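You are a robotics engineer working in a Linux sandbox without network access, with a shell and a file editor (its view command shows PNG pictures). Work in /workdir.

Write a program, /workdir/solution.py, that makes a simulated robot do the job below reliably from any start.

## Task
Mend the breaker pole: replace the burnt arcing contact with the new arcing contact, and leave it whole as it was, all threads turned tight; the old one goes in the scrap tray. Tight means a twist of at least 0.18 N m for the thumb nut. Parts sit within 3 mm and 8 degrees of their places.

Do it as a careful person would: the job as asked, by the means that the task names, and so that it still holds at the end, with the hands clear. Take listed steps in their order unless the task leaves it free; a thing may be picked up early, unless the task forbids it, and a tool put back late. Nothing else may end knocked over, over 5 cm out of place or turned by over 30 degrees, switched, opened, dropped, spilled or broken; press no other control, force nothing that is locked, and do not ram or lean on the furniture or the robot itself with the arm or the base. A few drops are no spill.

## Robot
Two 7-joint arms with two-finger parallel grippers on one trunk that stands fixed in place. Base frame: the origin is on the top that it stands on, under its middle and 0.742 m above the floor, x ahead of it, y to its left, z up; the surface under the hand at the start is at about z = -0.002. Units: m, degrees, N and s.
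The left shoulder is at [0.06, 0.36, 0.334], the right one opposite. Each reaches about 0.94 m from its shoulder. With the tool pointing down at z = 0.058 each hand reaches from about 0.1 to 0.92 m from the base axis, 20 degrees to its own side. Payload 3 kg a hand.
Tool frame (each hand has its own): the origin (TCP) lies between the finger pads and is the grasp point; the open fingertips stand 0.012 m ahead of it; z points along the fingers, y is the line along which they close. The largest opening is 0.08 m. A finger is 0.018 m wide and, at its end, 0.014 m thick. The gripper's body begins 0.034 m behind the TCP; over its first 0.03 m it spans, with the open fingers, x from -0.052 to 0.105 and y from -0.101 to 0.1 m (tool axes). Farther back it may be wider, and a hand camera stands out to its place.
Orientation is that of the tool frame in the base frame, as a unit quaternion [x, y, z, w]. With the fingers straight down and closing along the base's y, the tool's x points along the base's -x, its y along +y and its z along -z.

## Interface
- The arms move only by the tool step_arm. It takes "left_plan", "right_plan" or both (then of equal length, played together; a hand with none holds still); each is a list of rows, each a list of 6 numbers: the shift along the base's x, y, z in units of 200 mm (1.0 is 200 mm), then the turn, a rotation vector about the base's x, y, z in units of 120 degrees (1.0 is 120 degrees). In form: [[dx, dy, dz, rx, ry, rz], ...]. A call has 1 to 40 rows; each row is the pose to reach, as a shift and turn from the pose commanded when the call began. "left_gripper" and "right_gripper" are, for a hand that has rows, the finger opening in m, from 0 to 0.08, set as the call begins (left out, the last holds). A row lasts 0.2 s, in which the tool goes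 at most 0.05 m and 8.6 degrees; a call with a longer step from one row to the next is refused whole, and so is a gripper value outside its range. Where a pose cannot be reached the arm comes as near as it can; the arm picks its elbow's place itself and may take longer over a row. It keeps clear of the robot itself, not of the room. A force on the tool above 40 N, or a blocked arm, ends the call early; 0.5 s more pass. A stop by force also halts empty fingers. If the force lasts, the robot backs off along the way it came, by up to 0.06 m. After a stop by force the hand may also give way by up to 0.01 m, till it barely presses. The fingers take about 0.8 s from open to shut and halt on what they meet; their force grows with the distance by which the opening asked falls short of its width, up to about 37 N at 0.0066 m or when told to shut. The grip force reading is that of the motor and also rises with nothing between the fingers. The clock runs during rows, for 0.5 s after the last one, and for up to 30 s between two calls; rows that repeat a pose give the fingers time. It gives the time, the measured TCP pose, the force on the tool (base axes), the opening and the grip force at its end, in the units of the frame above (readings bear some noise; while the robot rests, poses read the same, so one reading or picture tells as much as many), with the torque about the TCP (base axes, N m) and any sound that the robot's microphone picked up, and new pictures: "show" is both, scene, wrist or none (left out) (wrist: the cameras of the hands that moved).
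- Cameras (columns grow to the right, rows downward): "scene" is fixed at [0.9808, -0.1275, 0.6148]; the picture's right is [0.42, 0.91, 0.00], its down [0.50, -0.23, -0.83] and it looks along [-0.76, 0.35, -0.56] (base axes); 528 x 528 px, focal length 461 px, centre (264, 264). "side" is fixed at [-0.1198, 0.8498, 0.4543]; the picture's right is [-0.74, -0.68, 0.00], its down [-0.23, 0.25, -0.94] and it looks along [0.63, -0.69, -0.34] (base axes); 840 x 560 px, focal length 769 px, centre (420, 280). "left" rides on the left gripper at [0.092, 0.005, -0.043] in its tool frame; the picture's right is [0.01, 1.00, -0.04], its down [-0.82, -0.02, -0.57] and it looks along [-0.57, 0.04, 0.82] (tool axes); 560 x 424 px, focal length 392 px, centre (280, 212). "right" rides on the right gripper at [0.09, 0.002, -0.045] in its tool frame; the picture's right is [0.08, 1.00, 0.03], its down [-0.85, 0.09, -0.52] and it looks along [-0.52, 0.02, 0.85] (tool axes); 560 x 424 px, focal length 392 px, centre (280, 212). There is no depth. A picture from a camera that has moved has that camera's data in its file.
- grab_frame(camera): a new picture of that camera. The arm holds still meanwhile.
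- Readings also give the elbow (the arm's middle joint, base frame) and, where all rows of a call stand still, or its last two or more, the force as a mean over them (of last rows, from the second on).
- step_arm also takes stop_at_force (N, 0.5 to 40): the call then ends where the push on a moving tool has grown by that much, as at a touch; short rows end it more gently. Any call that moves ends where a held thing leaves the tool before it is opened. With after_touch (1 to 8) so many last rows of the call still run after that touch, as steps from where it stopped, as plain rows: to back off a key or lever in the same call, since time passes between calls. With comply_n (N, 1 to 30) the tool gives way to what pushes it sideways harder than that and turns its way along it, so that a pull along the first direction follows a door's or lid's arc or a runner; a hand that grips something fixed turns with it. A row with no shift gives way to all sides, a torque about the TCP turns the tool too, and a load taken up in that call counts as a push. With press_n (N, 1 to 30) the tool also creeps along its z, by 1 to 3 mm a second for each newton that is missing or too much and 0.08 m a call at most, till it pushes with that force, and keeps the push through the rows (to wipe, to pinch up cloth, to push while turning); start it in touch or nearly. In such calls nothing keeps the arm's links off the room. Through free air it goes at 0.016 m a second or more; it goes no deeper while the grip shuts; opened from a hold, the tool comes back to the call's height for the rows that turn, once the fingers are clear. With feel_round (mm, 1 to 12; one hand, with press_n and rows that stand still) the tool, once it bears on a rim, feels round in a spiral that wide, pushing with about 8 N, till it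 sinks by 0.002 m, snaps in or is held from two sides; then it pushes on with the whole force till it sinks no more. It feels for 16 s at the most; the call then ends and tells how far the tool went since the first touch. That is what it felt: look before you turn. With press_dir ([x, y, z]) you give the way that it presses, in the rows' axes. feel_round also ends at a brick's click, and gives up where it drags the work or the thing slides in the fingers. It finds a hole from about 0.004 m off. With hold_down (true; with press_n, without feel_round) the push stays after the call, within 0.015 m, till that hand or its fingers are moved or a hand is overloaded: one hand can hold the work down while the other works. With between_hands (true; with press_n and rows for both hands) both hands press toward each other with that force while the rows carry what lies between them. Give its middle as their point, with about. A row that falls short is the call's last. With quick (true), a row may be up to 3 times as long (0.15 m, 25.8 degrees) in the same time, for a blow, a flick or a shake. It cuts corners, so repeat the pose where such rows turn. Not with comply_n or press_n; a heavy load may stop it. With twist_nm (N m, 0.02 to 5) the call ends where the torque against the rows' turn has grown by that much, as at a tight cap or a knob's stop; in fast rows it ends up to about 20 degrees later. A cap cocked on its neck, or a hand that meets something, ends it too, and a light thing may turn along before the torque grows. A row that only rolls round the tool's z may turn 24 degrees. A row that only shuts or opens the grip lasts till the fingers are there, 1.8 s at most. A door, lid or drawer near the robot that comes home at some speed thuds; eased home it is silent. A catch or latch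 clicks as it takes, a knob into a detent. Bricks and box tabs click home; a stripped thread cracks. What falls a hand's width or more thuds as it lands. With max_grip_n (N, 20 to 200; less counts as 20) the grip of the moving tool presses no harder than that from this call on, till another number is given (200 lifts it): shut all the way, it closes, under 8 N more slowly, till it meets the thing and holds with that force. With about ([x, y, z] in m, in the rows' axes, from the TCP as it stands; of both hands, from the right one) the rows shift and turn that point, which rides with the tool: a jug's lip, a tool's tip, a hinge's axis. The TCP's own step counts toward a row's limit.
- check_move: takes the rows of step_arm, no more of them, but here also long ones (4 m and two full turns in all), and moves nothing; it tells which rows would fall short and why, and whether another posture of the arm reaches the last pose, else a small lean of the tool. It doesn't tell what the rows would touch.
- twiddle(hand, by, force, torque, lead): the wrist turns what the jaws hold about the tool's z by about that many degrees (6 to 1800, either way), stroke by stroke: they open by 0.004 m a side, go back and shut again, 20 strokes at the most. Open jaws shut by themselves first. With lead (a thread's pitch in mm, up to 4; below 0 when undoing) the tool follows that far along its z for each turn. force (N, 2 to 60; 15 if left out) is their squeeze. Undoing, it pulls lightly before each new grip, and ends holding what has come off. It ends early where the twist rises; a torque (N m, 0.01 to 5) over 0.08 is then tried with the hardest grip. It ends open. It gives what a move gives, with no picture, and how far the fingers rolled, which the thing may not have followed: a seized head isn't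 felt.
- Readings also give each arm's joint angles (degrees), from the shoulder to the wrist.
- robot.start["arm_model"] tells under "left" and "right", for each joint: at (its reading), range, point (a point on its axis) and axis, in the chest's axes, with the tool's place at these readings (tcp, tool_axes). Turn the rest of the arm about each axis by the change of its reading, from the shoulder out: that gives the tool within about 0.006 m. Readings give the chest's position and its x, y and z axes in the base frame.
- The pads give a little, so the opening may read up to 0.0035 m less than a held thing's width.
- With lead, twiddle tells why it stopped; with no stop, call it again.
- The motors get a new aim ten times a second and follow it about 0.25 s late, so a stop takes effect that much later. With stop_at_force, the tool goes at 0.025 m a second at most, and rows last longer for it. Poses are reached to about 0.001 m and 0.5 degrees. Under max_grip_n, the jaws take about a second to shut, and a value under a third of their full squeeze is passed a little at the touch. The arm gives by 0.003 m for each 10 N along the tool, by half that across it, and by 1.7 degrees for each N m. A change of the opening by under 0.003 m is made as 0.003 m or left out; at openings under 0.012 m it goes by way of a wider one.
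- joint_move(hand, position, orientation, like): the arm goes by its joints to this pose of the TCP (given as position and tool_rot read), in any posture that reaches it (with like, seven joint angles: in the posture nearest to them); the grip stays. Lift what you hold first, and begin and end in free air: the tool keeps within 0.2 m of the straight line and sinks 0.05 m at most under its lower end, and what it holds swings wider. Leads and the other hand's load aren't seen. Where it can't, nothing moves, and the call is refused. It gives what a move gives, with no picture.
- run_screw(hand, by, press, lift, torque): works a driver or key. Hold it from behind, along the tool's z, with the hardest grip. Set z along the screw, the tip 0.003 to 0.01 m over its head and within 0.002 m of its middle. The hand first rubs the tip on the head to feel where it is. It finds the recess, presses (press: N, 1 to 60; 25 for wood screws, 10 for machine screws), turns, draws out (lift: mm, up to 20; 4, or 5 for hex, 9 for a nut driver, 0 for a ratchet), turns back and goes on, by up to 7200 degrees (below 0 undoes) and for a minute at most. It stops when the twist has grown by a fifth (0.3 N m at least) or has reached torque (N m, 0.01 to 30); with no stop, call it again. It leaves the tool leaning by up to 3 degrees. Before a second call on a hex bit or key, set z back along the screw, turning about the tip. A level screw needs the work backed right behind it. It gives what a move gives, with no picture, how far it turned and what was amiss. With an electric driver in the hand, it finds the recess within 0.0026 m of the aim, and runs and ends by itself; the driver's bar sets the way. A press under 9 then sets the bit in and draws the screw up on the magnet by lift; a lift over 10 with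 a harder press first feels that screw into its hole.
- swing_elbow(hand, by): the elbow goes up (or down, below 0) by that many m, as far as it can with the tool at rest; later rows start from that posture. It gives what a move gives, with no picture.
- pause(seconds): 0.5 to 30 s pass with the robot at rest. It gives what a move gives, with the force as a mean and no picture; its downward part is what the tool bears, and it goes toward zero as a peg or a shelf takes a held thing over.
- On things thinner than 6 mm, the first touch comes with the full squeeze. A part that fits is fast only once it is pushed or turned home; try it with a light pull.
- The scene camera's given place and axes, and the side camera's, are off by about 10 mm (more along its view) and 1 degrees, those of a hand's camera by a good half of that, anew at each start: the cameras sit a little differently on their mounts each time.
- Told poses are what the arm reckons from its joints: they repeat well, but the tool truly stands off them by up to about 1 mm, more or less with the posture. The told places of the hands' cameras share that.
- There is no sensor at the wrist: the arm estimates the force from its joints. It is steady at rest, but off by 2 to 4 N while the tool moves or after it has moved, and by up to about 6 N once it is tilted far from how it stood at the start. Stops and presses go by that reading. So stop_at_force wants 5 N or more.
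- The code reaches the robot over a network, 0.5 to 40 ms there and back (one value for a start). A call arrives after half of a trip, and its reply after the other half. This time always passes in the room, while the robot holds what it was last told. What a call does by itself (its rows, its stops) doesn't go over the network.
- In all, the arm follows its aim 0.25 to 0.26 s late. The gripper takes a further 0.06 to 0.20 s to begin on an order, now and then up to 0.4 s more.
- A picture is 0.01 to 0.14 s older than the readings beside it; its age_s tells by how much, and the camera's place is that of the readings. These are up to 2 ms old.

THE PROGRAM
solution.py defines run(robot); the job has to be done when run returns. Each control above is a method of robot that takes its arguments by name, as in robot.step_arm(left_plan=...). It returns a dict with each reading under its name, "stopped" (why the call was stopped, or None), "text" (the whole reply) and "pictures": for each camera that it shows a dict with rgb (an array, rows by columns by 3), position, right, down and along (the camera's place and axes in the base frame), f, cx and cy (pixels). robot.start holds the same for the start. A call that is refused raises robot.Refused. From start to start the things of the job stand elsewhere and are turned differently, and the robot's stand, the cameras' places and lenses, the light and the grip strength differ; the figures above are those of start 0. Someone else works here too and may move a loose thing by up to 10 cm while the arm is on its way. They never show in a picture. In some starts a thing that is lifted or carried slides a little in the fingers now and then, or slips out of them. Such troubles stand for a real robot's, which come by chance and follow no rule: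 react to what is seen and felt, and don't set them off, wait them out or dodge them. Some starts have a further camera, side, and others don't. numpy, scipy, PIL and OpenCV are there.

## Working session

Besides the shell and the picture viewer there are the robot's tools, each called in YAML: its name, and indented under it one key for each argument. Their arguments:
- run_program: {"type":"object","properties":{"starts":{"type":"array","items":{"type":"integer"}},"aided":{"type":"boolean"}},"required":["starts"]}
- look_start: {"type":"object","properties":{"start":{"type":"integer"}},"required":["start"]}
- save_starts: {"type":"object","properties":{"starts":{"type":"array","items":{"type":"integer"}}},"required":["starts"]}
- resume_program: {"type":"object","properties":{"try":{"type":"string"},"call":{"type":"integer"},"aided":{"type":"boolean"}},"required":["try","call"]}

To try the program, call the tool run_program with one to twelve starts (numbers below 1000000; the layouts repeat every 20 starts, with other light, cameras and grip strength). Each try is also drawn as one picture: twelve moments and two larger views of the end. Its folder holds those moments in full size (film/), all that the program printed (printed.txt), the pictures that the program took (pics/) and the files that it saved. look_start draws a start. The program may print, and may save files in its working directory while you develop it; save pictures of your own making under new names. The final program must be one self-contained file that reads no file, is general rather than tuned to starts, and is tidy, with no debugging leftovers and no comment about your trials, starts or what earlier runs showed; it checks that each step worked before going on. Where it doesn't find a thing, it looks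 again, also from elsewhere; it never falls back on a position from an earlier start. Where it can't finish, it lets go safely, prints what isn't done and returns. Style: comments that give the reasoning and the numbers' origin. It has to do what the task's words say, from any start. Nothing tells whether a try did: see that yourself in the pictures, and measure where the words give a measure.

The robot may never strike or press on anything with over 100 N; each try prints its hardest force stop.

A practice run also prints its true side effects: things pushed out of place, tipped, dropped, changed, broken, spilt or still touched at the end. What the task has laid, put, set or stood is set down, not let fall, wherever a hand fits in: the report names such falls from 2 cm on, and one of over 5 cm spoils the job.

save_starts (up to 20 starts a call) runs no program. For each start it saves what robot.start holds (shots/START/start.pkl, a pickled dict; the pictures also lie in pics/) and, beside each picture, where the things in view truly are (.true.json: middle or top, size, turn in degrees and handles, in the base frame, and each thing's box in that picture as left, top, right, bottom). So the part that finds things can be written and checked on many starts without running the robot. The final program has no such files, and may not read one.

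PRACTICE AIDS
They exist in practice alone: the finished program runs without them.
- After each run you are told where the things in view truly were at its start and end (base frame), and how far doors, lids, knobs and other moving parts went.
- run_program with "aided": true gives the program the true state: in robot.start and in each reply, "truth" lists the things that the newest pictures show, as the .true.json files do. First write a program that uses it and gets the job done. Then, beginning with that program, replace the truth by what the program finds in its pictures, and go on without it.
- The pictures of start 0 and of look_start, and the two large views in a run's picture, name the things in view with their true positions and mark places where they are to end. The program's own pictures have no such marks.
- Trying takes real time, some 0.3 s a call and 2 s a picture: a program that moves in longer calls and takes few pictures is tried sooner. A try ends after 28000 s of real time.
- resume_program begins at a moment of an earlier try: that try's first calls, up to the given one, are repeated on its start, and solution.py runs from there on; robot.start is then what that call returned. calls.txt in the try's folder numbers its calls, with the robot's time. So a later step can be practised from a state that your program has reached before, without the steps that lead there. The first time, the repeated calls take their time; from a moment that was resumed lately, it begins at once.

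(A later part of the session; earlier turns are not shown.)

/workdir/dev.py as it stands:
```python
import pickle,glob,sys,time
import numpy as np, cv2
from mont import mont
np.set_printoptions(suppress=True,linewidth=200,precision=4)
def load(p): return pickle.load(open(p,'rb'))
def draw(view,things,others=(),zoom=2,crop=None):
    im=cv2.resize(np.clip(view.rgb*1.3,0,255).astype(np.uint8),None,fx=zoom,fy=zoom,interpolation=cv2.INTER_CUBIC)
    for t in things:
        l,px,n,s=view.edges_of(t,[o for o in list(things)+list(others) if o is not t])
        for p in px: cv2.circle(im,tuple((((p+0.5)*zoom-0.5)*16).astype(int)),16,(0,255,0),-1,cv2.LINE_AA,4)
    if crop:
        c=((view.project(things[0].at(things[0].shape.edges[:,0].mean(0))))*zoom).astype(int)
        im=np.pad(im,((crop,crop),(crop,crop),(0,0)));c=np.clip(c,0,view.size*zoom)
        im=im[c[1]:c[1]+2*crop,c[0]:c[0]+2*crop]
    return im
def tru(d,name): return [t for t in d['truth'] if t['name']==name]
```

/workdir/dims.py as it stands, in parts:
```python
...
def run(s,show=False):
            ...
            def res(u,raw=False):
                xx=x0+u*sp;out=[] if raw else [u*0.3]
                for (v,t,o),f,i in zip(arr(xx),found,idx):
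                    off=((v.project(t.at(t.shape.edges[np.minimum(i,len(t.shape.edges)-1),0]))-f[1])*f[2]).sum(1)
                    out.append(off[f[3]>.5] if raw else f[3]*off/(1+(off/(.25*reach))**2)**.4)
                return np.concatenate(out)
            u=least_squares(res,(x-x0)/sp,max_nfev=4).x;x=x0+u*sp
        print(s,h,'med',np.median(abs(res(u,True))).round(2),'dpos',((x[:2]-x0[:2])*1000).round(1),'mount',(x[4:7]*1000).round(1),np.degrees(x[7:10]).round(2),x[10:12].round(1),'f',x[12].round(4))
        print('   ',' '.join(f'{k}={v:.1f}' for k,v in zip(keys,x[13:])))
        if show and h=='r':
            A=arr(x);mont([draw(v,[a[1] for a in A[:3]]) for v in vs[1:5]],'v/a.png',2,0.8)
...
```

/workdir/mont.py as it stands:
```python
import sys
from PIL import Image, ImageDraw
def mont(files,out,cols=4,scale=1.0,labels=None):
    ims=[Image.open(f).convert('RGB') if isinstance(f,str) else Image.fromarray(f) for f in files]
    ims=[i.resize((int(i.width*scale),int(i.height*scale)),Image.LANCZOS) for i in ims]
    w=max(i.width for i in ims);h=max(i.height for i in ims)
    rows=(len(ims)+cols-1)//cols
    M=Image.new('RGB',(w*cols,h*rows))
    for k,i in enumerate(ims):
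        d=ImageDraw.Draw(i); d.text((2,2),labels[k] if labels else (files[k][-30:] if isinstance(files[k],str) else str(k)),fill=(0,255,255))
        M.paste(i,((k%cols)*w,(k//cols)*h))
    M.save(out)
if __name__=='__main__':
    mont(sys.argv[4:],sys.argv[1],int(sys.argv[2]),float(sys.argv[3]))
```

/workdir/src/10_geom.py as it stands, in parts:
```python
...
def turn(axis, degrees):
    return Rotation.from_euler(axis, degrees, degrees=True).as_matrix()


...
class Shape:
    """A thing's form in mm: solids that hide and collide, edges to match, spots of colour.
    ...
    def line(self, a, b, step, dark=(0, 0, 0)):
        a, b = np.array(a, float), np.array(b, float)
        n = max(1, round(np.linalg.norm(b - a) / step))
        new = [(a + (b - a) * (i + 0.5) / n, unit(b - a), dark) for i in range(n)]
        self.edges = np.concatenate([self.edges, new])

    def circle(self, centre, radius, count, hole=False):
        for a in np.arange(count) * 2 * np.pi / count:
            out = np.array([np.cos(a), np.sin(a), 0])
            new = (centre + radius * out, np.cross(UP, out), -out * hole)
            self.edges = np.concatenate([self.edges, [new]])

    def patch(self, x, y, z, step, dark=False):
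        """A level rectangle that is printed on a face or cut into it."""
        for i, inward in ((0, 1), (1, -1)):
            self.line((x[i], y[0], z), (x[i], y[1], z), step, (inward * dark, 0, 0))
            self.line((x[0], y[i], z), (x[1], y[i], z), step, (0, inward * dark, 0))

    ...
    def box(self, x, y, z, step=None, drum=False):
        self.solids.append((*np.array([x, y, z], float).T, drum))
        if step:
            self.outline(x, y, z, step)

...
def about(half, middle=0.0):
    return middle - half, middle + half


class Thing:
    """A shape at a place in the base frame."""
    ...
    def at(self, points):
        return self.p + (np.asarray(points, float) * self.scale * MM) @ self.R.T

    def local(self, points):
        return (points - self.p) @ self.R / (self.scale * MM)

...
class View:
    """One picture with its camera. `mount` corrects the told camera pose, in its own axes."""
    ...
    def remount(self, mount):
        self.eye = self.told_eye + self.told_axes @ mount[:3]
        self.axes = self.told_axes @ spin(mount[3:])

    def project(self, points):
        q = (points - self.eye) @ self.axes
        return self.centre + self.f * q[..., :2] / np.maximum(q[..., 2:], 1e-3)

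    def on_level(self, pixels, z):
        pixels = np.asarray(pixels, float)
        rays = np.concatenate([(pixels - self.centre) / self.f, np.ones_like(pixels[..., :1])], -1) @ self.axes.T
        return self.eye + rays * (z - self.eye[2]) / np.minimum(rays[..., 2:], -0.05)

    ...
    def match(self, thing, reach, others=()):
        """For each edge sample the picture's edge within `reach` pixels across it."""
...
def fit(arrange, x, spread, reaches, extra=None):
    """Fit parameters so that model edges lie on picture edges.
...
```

View /workdir/v/a.png

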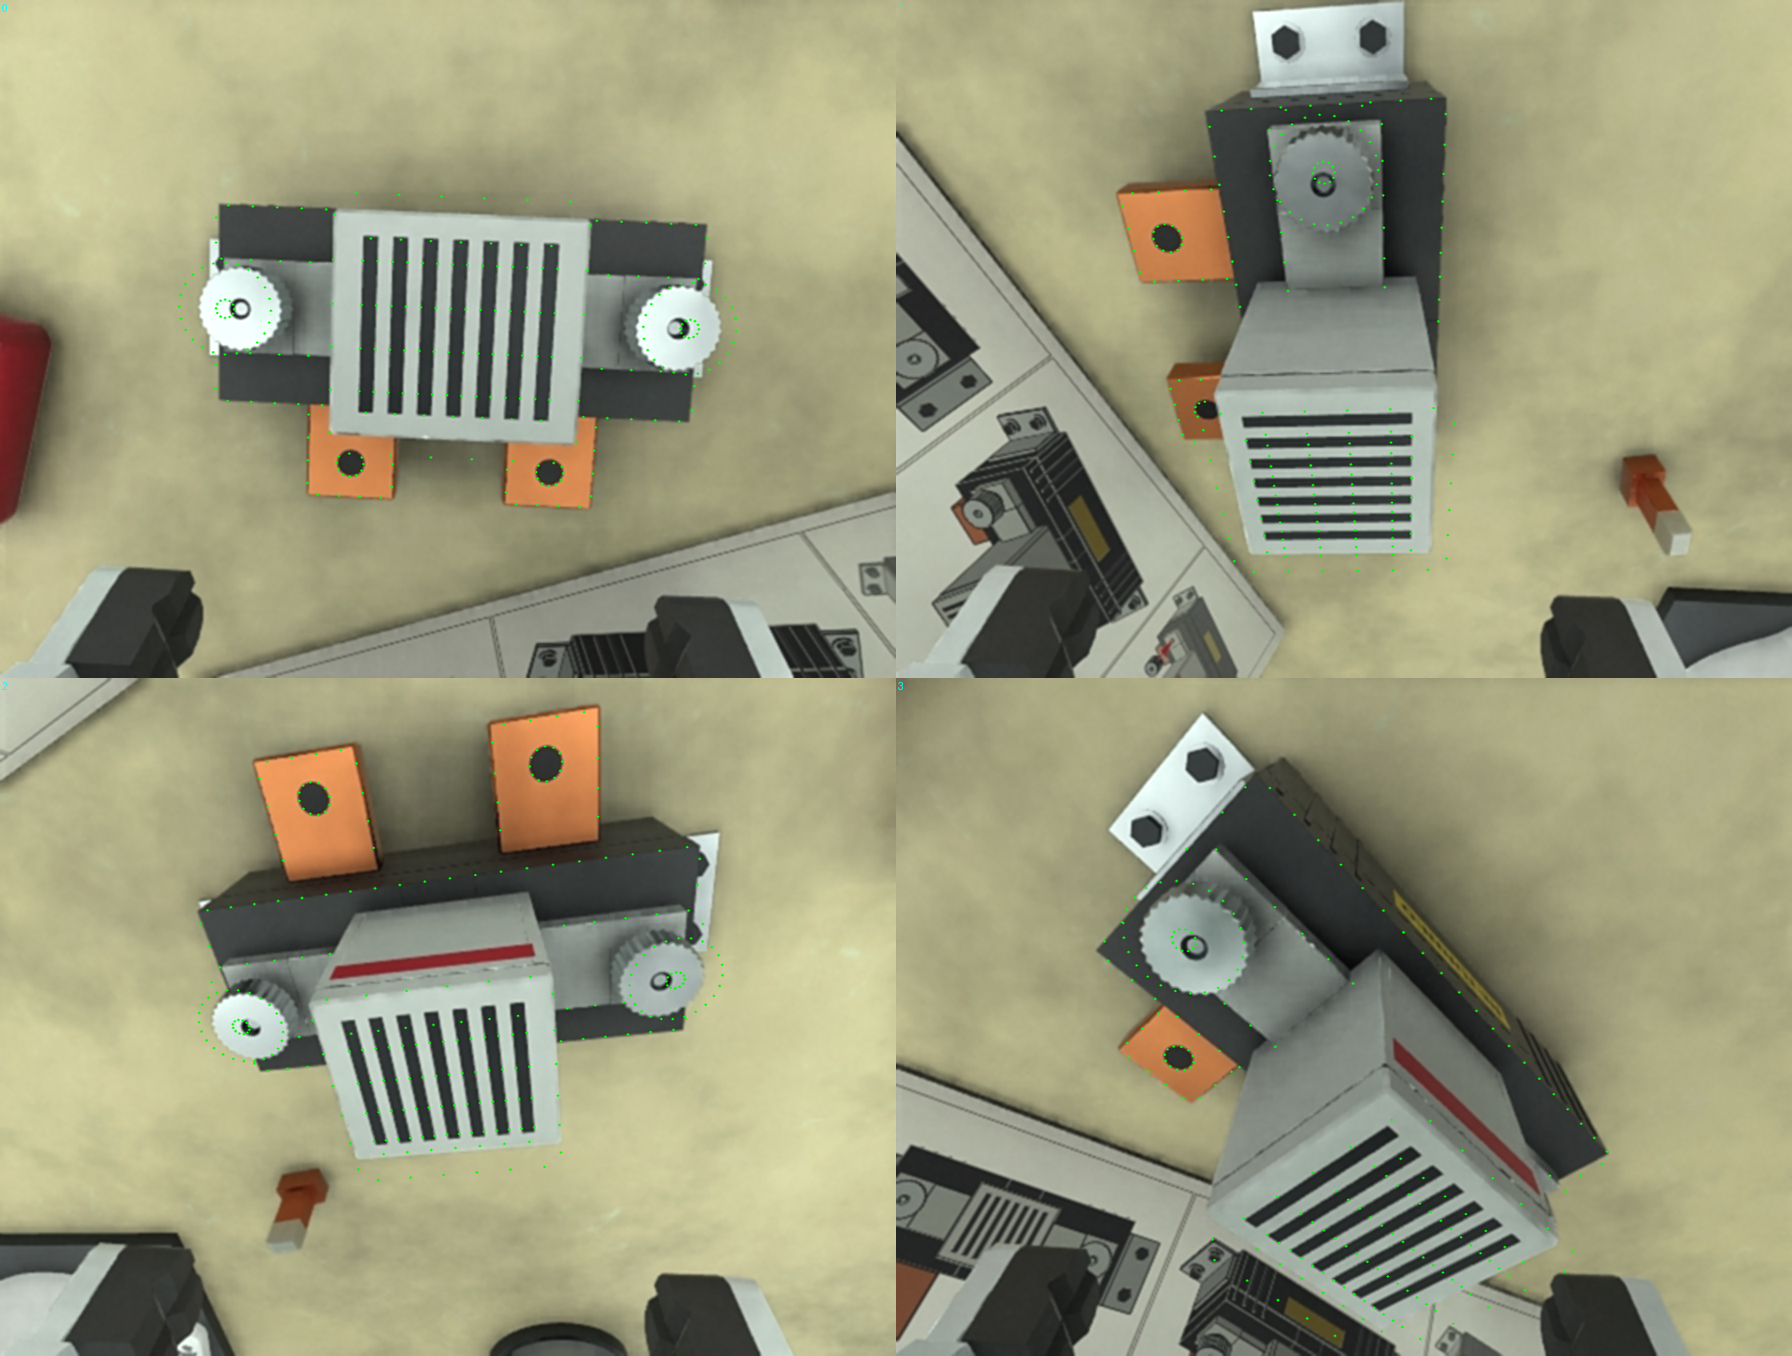

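```bash
cd /workdir; cat > t.py <<'E'
from dev import *
exec(open('src/10_geom.py').read())
d=load('runs/010_start4/Cr1.pkl');v=View(d,np.zeros(6));sc=1.0125
T=Thing(None,[0.37,0.065,-0.0085],turn('z',5),sc)
for n,z,ps in [('hood',114,[(336,210),(590,220),(575,443),(331,432)]),('slot',114,[(363,236),(378,236),(544,243),(559,244),(548,421),(359,412)]),('nut',73.2,[(241,308),(679,328)]),('body',50,[(219,204),(707,224),(689,422),(220,399)]),('ear',57.2,[(225,260),(225,352),(690,277),(685,372)]),('lug',30,[(307,495),(394,499),(505,504),(591,508),(351,463),(549,472)])]:
    print(n,T.local(v.on_level(np.array(ps)/1.6,T.at([0,0,z])[2]))[:,:2].round(1).tolist())
E
python3 t.py
```

```text
hood [[-27.9, -34.2], [-27.9, 23.6], [23.9, 23.6], [23.9, -34.3]]
slot [[-22.3, -27.8], [-22.5, -24.4], [-22.4, 13.6], [-22.3, 17.0], [18.9, 16.9], [18.8, -27.8]]
nut [[-2.3, -72.4], [-1.7, 62.5]]
body [[-36.6, -89.4], [-36.2, 78.6], [33.0, 78.3], [32.1, -89.2]]
ear [[-17.2, -84.2], [14.0, -84.3], [-17.8, 71.3], [14.1, 72.3]]
lug [[74.6, -62.8], [74.6, -27.6], [74.5, 17.0], [74.5, 51.4], [60.5, -45.3], [60.5, 33.8]]
```

```bash
cd /workdir; sed -i 's/^D0=.*/D0=dict(bx=35,by=86,bz=50,lx=78,ly=40.3,lw=17.7,lz=30,hx=63.8,hr=5.3,tx=27,ty=30,sl=21.4,sp=7.15,sw=1.75,ew=16,ez=7.2,el=80,nr=13.2,nh=3.3,ny=68)/' dims.py; python3 dims.py 4 1 7 6 8 13
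```

```text
4 r med 0.2 dpos [ 0.1 -0.7] mount [ 4.3  1.8 -1.7] [-0.19  0.2  -0.18] [-0.4  1.3] f 0.999
    bx=35.0 by=85.1 bz=49.8 lx=77.1 ly=40.0 lw=17.0 lz=29.9 hx=63.1 hr=5.4 tx=26.2 ty=29.6 sl=20.9 sp=7.0 sw=1.7 ew=16.0 ez=6.9 el=81.1 nr=12.8 nh=3.3 ny=68.0
4 l med 0.25 dpos [-0.2 -0.1] mount [ 4.9 -5.9 -9.8] [-0.45  0.23  0.08] [-0.4  1.3] f 1.0042
    bx=35.0 by=85.1 bz=49.6 lx=76.9 ly=40.0 lw=17.1 lz=29.8 hx=63.1 hr=5.3 tx=26.2 ty=29.8 sl=20.9 sp=7.0 sw=1.7 ew=16.1 ez=7.0 el=80.8 nr=12.9 nh=3.2 ny=68.0
1 r med 0.22 dpos [-0.3  0.1] mount [ -3.6  -3.4 -13.5] [ 0.16  0.25 -0.22] [-0.1  1.2] f 0.9988
    bx=34.9 by=85.0 bz=50.1 lx=77.2 ly=40.0 lw=17.1 lz=30.1 hx=63.1 hr=5.2 tx=26.7 ty=29.7 sl=20.8 sp=7.0 sw=1.6 ew=16.1 ez=7.0 el=80.2 nr=12.9 nh=3.2 ny=68.0
1 l med 0.26 dpos [-0.2 -0.3] mount [ 1.5 -1.5  5.6] [-0.48  0.49 -0.38] [-0.2  1. ] f 0.9955
    bx=34.9 by=84.9 bz=49.9 lx=77.3 ly=40.0 lw=17.1 lz=30.0 hx=63.1 hr=5.2 tx=26.3 ty=29.6 sl=20.8 sp=7.0 sw=1.6 ew=16.1 ez=7.1 el=80.3 nr=12.9 nh=3.2 ny=68.0
7 r med 0.2 dpos [0.6 0.5] mount [-0.5  0.9 -2.3] [-1.01 -0.12 -0.15] [ 0.3 -0.3] f 0.994
    bx=34.9 by=84.9 bz=49.9 lx=77.1 ly=40.0 lw=17.2 lz=30.2 hx=63.1 hr=5.1 tx=26.3 ty=29.6 sl=20.8 sp=7.0 sw=1.6 ew=16.2 ez=7.1 el=80.1 nr=13.0 nh=3.3 ny=68.0
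7 l med 0.18 dpos [ 0.7 -0.5] mount [-0.1 -1.2 -1.9] [0.51 0.76 0.73] [ 0.6 -0.4] f 1.0001
    bx=34.9 by=85.1 bz=50.0 lx=77.1 ly=40.0 lw=17.0 lz=30.1 hx=63.1 hr=5.4 tx=26.2 ty=29.6 sl=20.9 sp=7.0 sw=1.7 ew=16.0 ez=7.0 el=80.1 nr=12.8 nh=3.3 ny=68.0
6 r med 0.18 dpos [-1.2 -0.4] mount [  5.   -2.6 -10.7] [ 0.48 -0.48 -0.69] [0.5 0.2] f 0.9899
    bx=34.9 by=85.0 bz=50.3 lx=77.1 ly=40.1 lw=17.1 lz=30.3 hx=63.1 hr=5.2 tx=26.7 ty=29.6 sl=20.8 sp=7.0 sw=1.6 ew=16.1 ez=7.1 el=80.2 nr=12.9 nh=3.3 ny=68.0
6 l med 0.31 dpos [-0.3 -0.2] mount [  0.9  -2.2 -10.6] [ 0.5   0.44 -0.24] [ 0.2 -0. ] f 0.9937
    bx=34.9 by=85.0 bz=49.8 lx=77.3 ly=39.9 lw=17.2 lz=30.4 hx=63.1 hr=5.1 tx=26.6 ty=29.7 sl=20.8 sp=7.0 sw=1.6 ew=16.2 ez=7.3 el=80.2 nr=13.0 nh=3.3 ny=68.0
8 r med 0.19 dpos [-0.2 -0.2] mount [-2.7 -4.8 -1.5] [1.   0.35 0.18] [ 0.2 -0.1] f 0.9959
    bx=34.9 by=85.0 bz=50.0 lx=77.1 ly=40.0 lw=17.0 lz=30.1 hx=63.1 hr=5.3 tx=26.2 ty=29.6 sl=20.9 sp=7.0 sw=1.7 ew=16.1 ez=7.0 el=80.0 nr=12.9 nh=3.3 ny=68.0
8 l med 0.19 dpos [-0.2 -0.4] mount [ 0.  -1.7 -0.3] [ 0.95  0.03 -0.08] [ 0.3 -0.2] f 0.9962
    bx=35.0 by=85.1 bz=49.9 lx=77.1 ly=40.1 lw=17.1 lz=30.0 hx=63.1 hr=5.2 tx=26.2 ty=29.7 sl=20.8 sp=7.0 sw=1.7 ew=16.1 ez=7.1 el=80.1 nr=12.9 nh=3.3 ny=68.0
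13 r med 0.22 dpos [-0.1 -0.3] mount [-1.8 -9.3 -4.5] [-0.07  0.16 -0.42] [0.9 0.8] f 0.9987
    bx=35.0 by=85.0 bz=49.8 lx=77.1 ly=39.9 lw=17.2 lz=30.2 hx=63.0 hr=5.3 tx=26.6 ty=29.7 sl=20.9 sp=7.0 sw=1.7 ew=16.1 ez=6.9 el=80.1 nr=12.9 nh=3.2 ny=68.0
13 l med 0.25 dpos [ 0.1 -0.1] mount [-2.  -3.8  7.2] [-0.51 -0.64 -0.11] [1.3 0.7] f 1.0039
    bx=34.9 by=84.9 bz=49.9 lx=76.8 ly=39.9 lw=17.2 lz=30.4 hx=62.9 hr=5.1 tx=26.6 ty=29.8 sl=20.9 sp=7.0 sw=1.7 ew=16.1 ez=7.1 el=80.3 nr=12.9 nh=3.2 ny=68.0
```

```bash
cd /workdir; cat > dims2.py <<'E'
from dev import *
exec(open('src/10_geom.py').read())
D0=dict(px=16,py=20.3,ox=8.4,oy=12.3,pz=50,fz=14,tz=34,cx=5,cy=8,fx=8,fy=12,kx=15,ky=20,kz=14,hx=5.5,hy=8.5,sr=2.5,sz=73,er=3.6,r0=46,r1=53,ry=27,k1=0)
def body(d):
    P=Shape();P.box(about(35),about(85),(0,50));P.patch(about(35),about(85),50,8)
    for s in(-1,1):
        P.patch((30,77),about(17,s*40),30,8.1);P.circle(np.array([63,s*40,30]),5.3,12,True)
        P.circle(np.array([0,s*68,d['sz']]),d['sr'],12)
    P.patch(about(d['px']),about(d['py']),d['pz'],5.1);P.patch(about(d['ox']),about(d['oy']),d['pz'],4.1,True)
    return P
def contact(d):
    C=Shape();C.box(about(d['fx']),about(d['fy']),(0,d['fz']),4.9);C.box(about(d['cx']),about(d['cy']),(d['fz'],48),4.9);C.patch(about(d['cx']),about(d['cy']),d['tz'],3.2);return C
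def keeper(d):
    C=Shape();C.box(about(d['kx']),about(d['ky']),(0,d['kz']),5);C.patch(about(d['hx']),about(d['hy']),d['kz'],2.8,True);return C
def hood(d):
    P=Shape();P.box(about(27),about(30),(0,64));P.patch(about(26.4),about(29.7),64,9)
    for k in range(-3,4): P.patch(about(20.9),about(1.7,k*7),64,10,True)
    P.box(about(16),about(80),(0,7));P.patch(about(16),about(80),7,9)
    for s in(-1,1): P.circle(np.array([0,s*68,7]),d['er'],12,True)
    for z in('r0','r1'): P.line((-27,-25,d[z]),(-27,25,d[z]),5)
    for s in(-1,1): P.line((-27,s*d['ry'],48),(-27,s*d['ry'],52),1)
    return P
r5,r6='runs/005_start0/','runs/006_start0/'
print(sorted(glob.glob(r5+'put*')),sorted(glob.glob(r6+'put*')))
files=[r5+'in2.pkl',r5+'in3.pkl',r5+'in0.pkl',r6+'sock.pkl',r6+'sock2.pkl',r6+'newin.pkl',r6+'new.pkl',sorted(glob.glob(r6+'put*'))[0],sorted(glob.glob(r5+'put*'))[-1]]
vs=[View(load(f),np.zeros(6)) for f in files]
keys=list(D0);sc=0.994
x0=np.r_[.3413,.1447,-.002,2,np.zeros(6),.266,.347,100,.4403,-.0007,2,.2004,.1305,2,[D0[k] for k in keys]]
sp=np.r_[.005,.005,.00001,3,[.005]*3,[.01]*3,[.002,.002,2]*3,[1.0]*len(keys)]
def arr(x):
    d=dict(zip(keys,x[19:]))
    p=Thing(body(d),x[:3],turn('z',x[3]),sc);C=contact(d);K=keeper(d)
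    k=Thing(K,p.at([0,0,50]),p.R,sc);c=Thing(C,p.at([0,0,36]),p.R,sc)
    for v in vs: v.remount(x[4:10])
    L=lambda S,i:Thing(S,[x[i],x[i+1],-.002],turn('z',x[i+2]),sc)
    return [(v,p,[k,c]) for v in vs[:3]]+[(v,p,[]) for v in vs[3:5]]+[(vs[5],p,[c]),(vs[5],c,[p]),(vs[6],L(C,10),[]),(vs[7],L(K,13),[]),(vs[8],L(hood(d),16),[])]+[(v,k,[c]) for v in vs[:3]]
a=arr(x0);best=None
for tx in(-.005,0,.005):
  for ty in(-.005,0,.005):
    def arr0(m):
        for v in vs: v.remount(m)
        return a[:6]
    m=fit(arr0,[tx,ty,0,0,0,0],[.005]*3+[.005]*3,[8,5,3])
    sco=np.mean(np.concatenate([v.match(t,1.5,o)[3] for v,t,o in arr0(m)]))
    if best is None or sco>best[0]: best=(sco,m)
x=x0.copy();x[4:10]=best[1]
for reach in (8,6,4,3,2,2):
    A=arr(x);found=[v.match(t,reach,o) for v,t,o in A]
    idx=[np.array([np.argmin(((t.shape.edges[:,0]-l)**2).sum(1)) for l in f[0]],int) for (v,t,o),f in zip(A,found)]
    def res(u,raw=False):
        xx=x0+u*sp;out=[] if raw else [u*0.3]
        for (v,t,o),f,i in zip(arr(xx),found,idx):
            q=v.project(t.at(t.shape.edges[np.minimum(i,len(t.shape.edges)-1),0]))-v.centre
            q=v.centre+q*(1+xx[-1]*0.01*(q**2).sum(1,keepdims=True)/v.f**2)
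            off=((q-f[1])*f[2]).sum(1)
            out.append(off[f[3]>.5] if raw else f[3]*off/(1+(off/(.25*reach))**2)**.4)
        return np.concatenate(out)
    u=least_squares(res,(x-x0)/sp,max_nfev=4).x;x=x0+u*sp
print(np.median(abs(res(u,True))),x[:19]);print(' '.join(f'{k}={v:.1f}' for k,v in zip(keys,x[19:])))
A=arr(x);mont([draw(v,[t],o,crop=200,zoom=z) for (v,t,o),z in zip([A[3]]+A[6:10],[2,3,3,3,1.5])],'v/a.png',5)
E
python3 dims2.py
```

```text
['runs/005_start0/put237.pkl', 'runs/005_start0/put479.pkl', 'runs/005_start0/put500.pkl'] ['runs/006_start0/put526.pkl', 'runs/006_start0/put552.pkl']
0.2800575775216546 [ 0.3411  0.1451 -0.002   1.1849  0.0021 -0.0039 -0.0118  0.0074 -0.0142  0.0023  0.2658  0.3477 98.95    0.4399 -0.001   1.1809  0.1995  0.1302  1.0089]
px=17.1 py=22.0 ox=8.5 oy=12.5 pz=49.8 fz=12.3 tz=33.5 cx=3.9 cy=8.1 fx=7.0 fy=12.3 kx=15.0 ky=20.0 kz=14.2 hx=5.6 hy=8.6 sr=2.0 sz=72.3 er=3.3 r0=43.9 r1=51.8 ry=27.0 k1=-1.1Traceback (most recent call last):
  File "/workdir/dims2.py", line 60, in <module>
    A=arr(x);mont([draw(v,[t],o,crop=200,zoom=z) for (v,t,o),z in zip([A[3]]+A[6:10],[2,3,3,3,1.5])],'v/a.png',5)
                   ~~~~^^^^^^^^^^^^^^^^^^^^^^^^^
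  File "/workdir/dev.py", line 14, in draw
    im=im[c[1]:c[1]+2*crop,c[0]:c[0]+2*crop]
       ~~^^^^^^^^^^^^^^^^^^^^^^^^^^^^^^^^^^^
TypeError: slice indices must be integers or None or have an __index__ method
```

View /workdir/v/a.png

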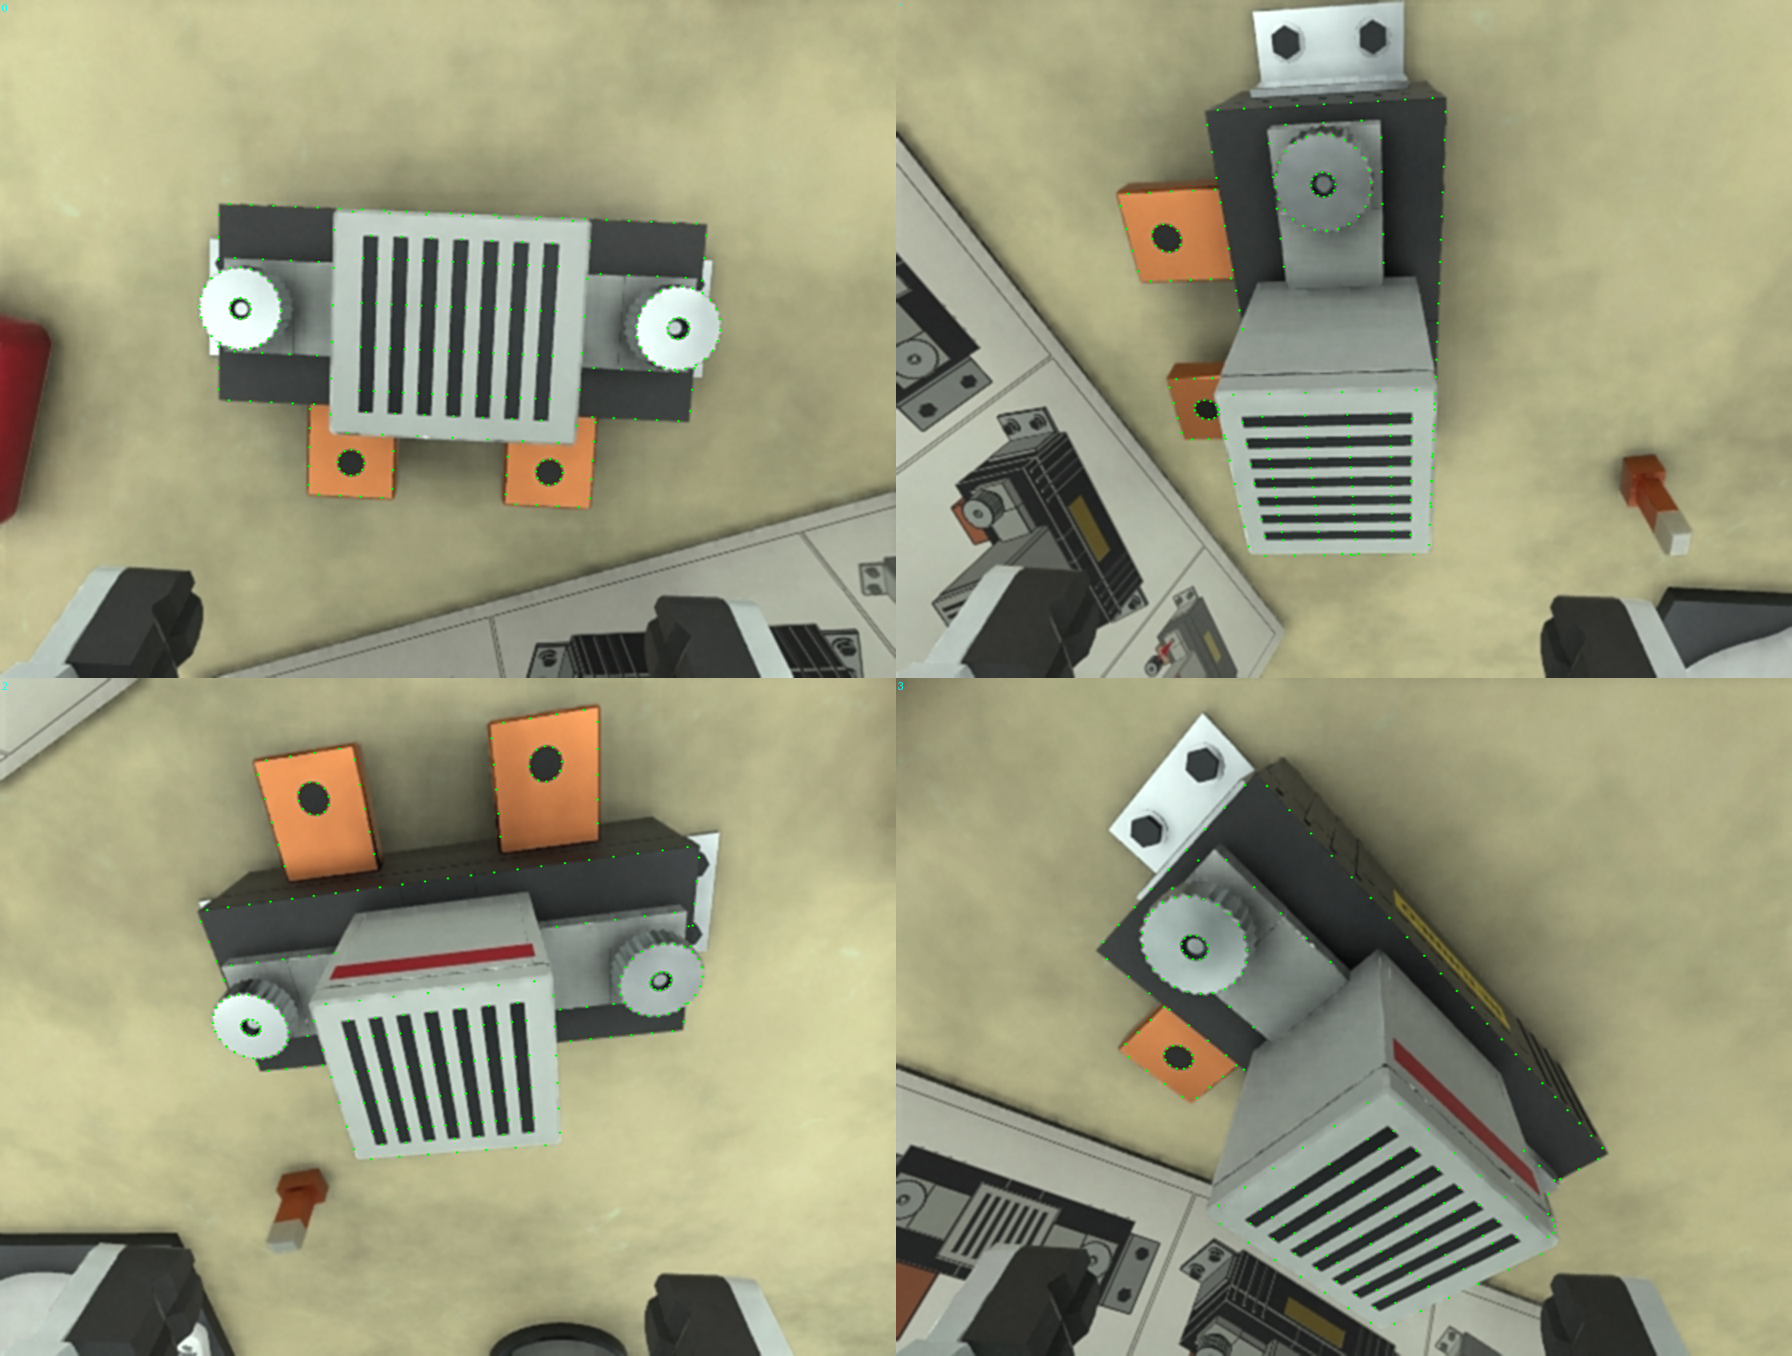

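```bash
cd /workdir; sed -i 's/c=np.clip(c,0,view.size\*zoom)/c=np.clip(c,0,view.size*zoom).astype(int)/' dev.py
sed -i 's/^sp=np.r_\[.005,.005,.00001,3,/sp=np.r_[.005,.005,.00001,.001,/; s/px=16,py=20.3/px=17,py=22/; s/r0=46,r1=53/r0=44,r1=52/' dims2.py; python3 dims2.py | tail -2
python3 - <<'E'
s=open('/workdir/dims.py').read()
s=s.replace("ny=68)","ny=68,k1=0,c0=0,c1=0)").replace("off=((v.project(t.at(t.shape.edges[np.minimum(i,len(t.shape.edges)-1),0]))-f[1])*f[2]).sum(1)","q=v.project(t.at(t.shape.edges[np.minimum(i,len(t.shape.edges)-1),0]))-v.centre;q=v.centre+xx[-2:]+q*(1+xx[-3]*0.01*(q**2).sum(1,keepdims=True)/v.f**2);off=((q-f[1])*f[2]).sum(1)").replace("i==0","False").replace("zip(keys,x[13:])))\n        if show","list(zip(keys,x[13:]))[-3:]))\n        if show")
open('/workdir/dims3.py','w').write(s)
E
python3 dims3.py 4 1 6 13 | paste - -
```

```text
0.30187315923884395 [ 0.341   0.145  -0.002   1.9998  0.0008 -0.0041 -0.0118  0.0069 -0.0071 -0.01    0.2658  0.3477 99.7512  0.4399 -0.0009  2.0003  0.1995  0.1303  1.833 ]
px=17.1 py=22.0 ox=8.5 oy=12.6 pz=49.8 fz=12.3 tz=33.5 cx=3.9 cy=8.1 fx=7.0 fy=12.3 kx=15.0 ky=20.0 kz=14.1 hx=5.6 hy=8.6 sr=2.0 sz=72.2 er=3.3 r0=43.9 r1=51.8 ry=27.0 k1=-1.2
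4 r med 0.19 dpos [ 0.1 -0.7] mount [ 4.3  1.9 -1.6] [-0.23 -0.09 -0.09] [-0.3  1.3] f 0.9992	    k1=-0.3 c0=-1.8 c1=0.2
4 l med 0.21 dpos [-0.2 -0.2] mount [ 5.3 -4.7 -8.2] [-0.29 -0.21  0.31] [-0.5  1.2] f 0.9947	    k1=0.5 c0=-2.0 c1=1.1
1 r med 0.24 dpos [-0.3  0.1] mount [ -3.5  -3.3 -12.7] [ 0.07  0.37 -0.21] [-0.1  1.2] f 0.9972	    k1=-1.5 c0=0.9 c1=0.8
1 l med 0.25 dpos [-0.2 -0.3] mount [ 1.5 -1.5  5.7] [-0.51  0.47 -0.37] [-0.1  1. ] f 0.9959	    k1=-0.3 c0=-0.2 c1=0.2
6 r med 0.19 dpos [-1.2 -0.5] mount [ 4.7 -2.7 -9.9] [ 0.47 -0.04 -0.96] [0.5 0.2] f 0.9889	    k1=-2.1 c0=1.8 c1=-0.0
6 l med 0.29 dpos [-0.2 -0.2] mount [  0.8  -2.2 -10.2] [ 0.69  0.53 -0.32] [0.3 0.1] f 0.9932	    k1=-0.9 c0=0.3 c1=-1.4
13 r med 0.22 dpos [-0.1 -0.3] mount [-1.8 -9.4 -4.7] [ 0.09  0.15 -0.41] [1.1 0.9] f 0.999	    k1=0.1 c0=0.1 c1=-1.4
13 l med 0.25 dpos [ 0.1 -0.1] mount [-2.  -3.8  7.4] [-0.59 -0.54 -0.12] [1.3 0.7] f 1.0035	    k1=-0.7 c0=0.7 c1=0.4
```

View /workdir/v/a.png

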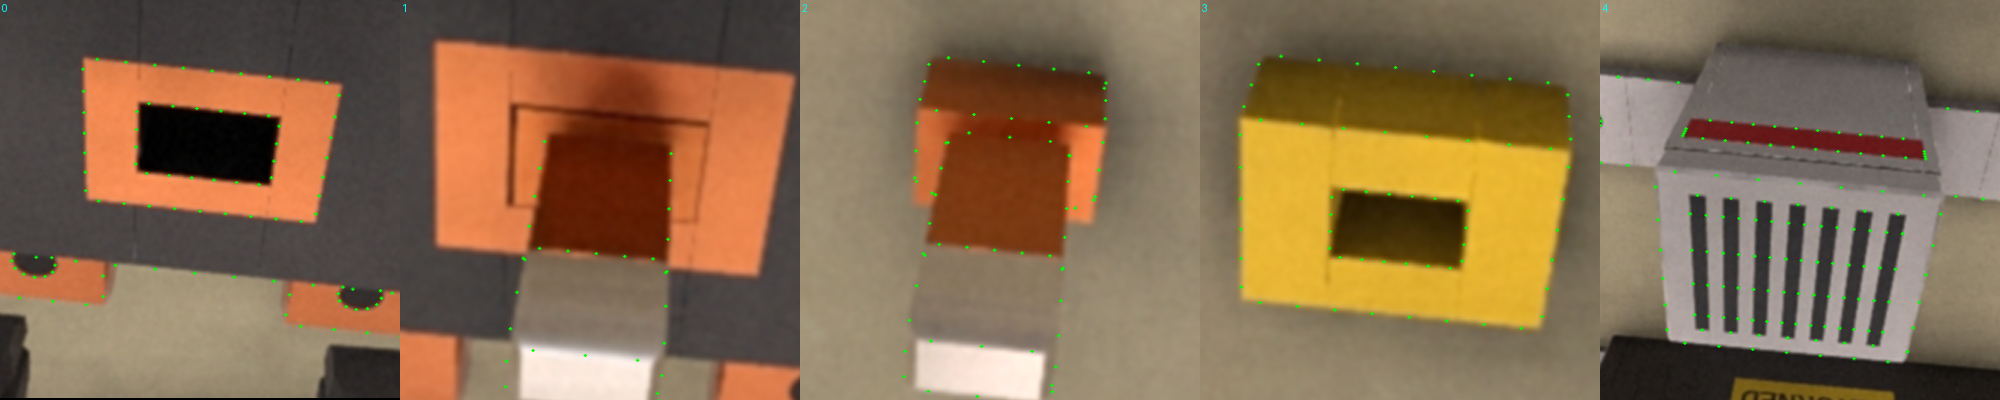

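```bash
cd /workdir
cat > t.py <<'E'
from dev import *
exec(open('src/10_geom.py').read())
d=load('runs/002_start0/leaf.pkl');v=View(d,np.zeros(6))
T=Thing(None,[0.625,0.045,-0.002],turn('z',10),1.0025)
print(T.local(v.on_level(np.array([[62,156],[561,89]])/1.15,0.0)))
s=load('shots/0/start.pkl')['pictures']['side'];vs=View(s,np.zeros(6))
ims=[]
for vv,al in((v,60),(v,65),(vs,60),(vs,65)):
    u,y=np.mgrid[320:-20:-1,230:-230:-1]
    P=np.stack([-92+u*np.cos(np.radians(al)),y,2+u*np.sin(np.radians(al))],-1)
    q=vv.project(T.at(P)).astype(np.float32)
    ims.append(cv2.remap(vv.rgb,q[...,0],q[...,1],1).astype(np.uint8))
mont(ims,'v/a.png',4)
E
python3 t.py
```

```text
[[ -88.057  -198.7575    1.995 ]
 [ -86.0206  200.1074    1.995 ]]
```

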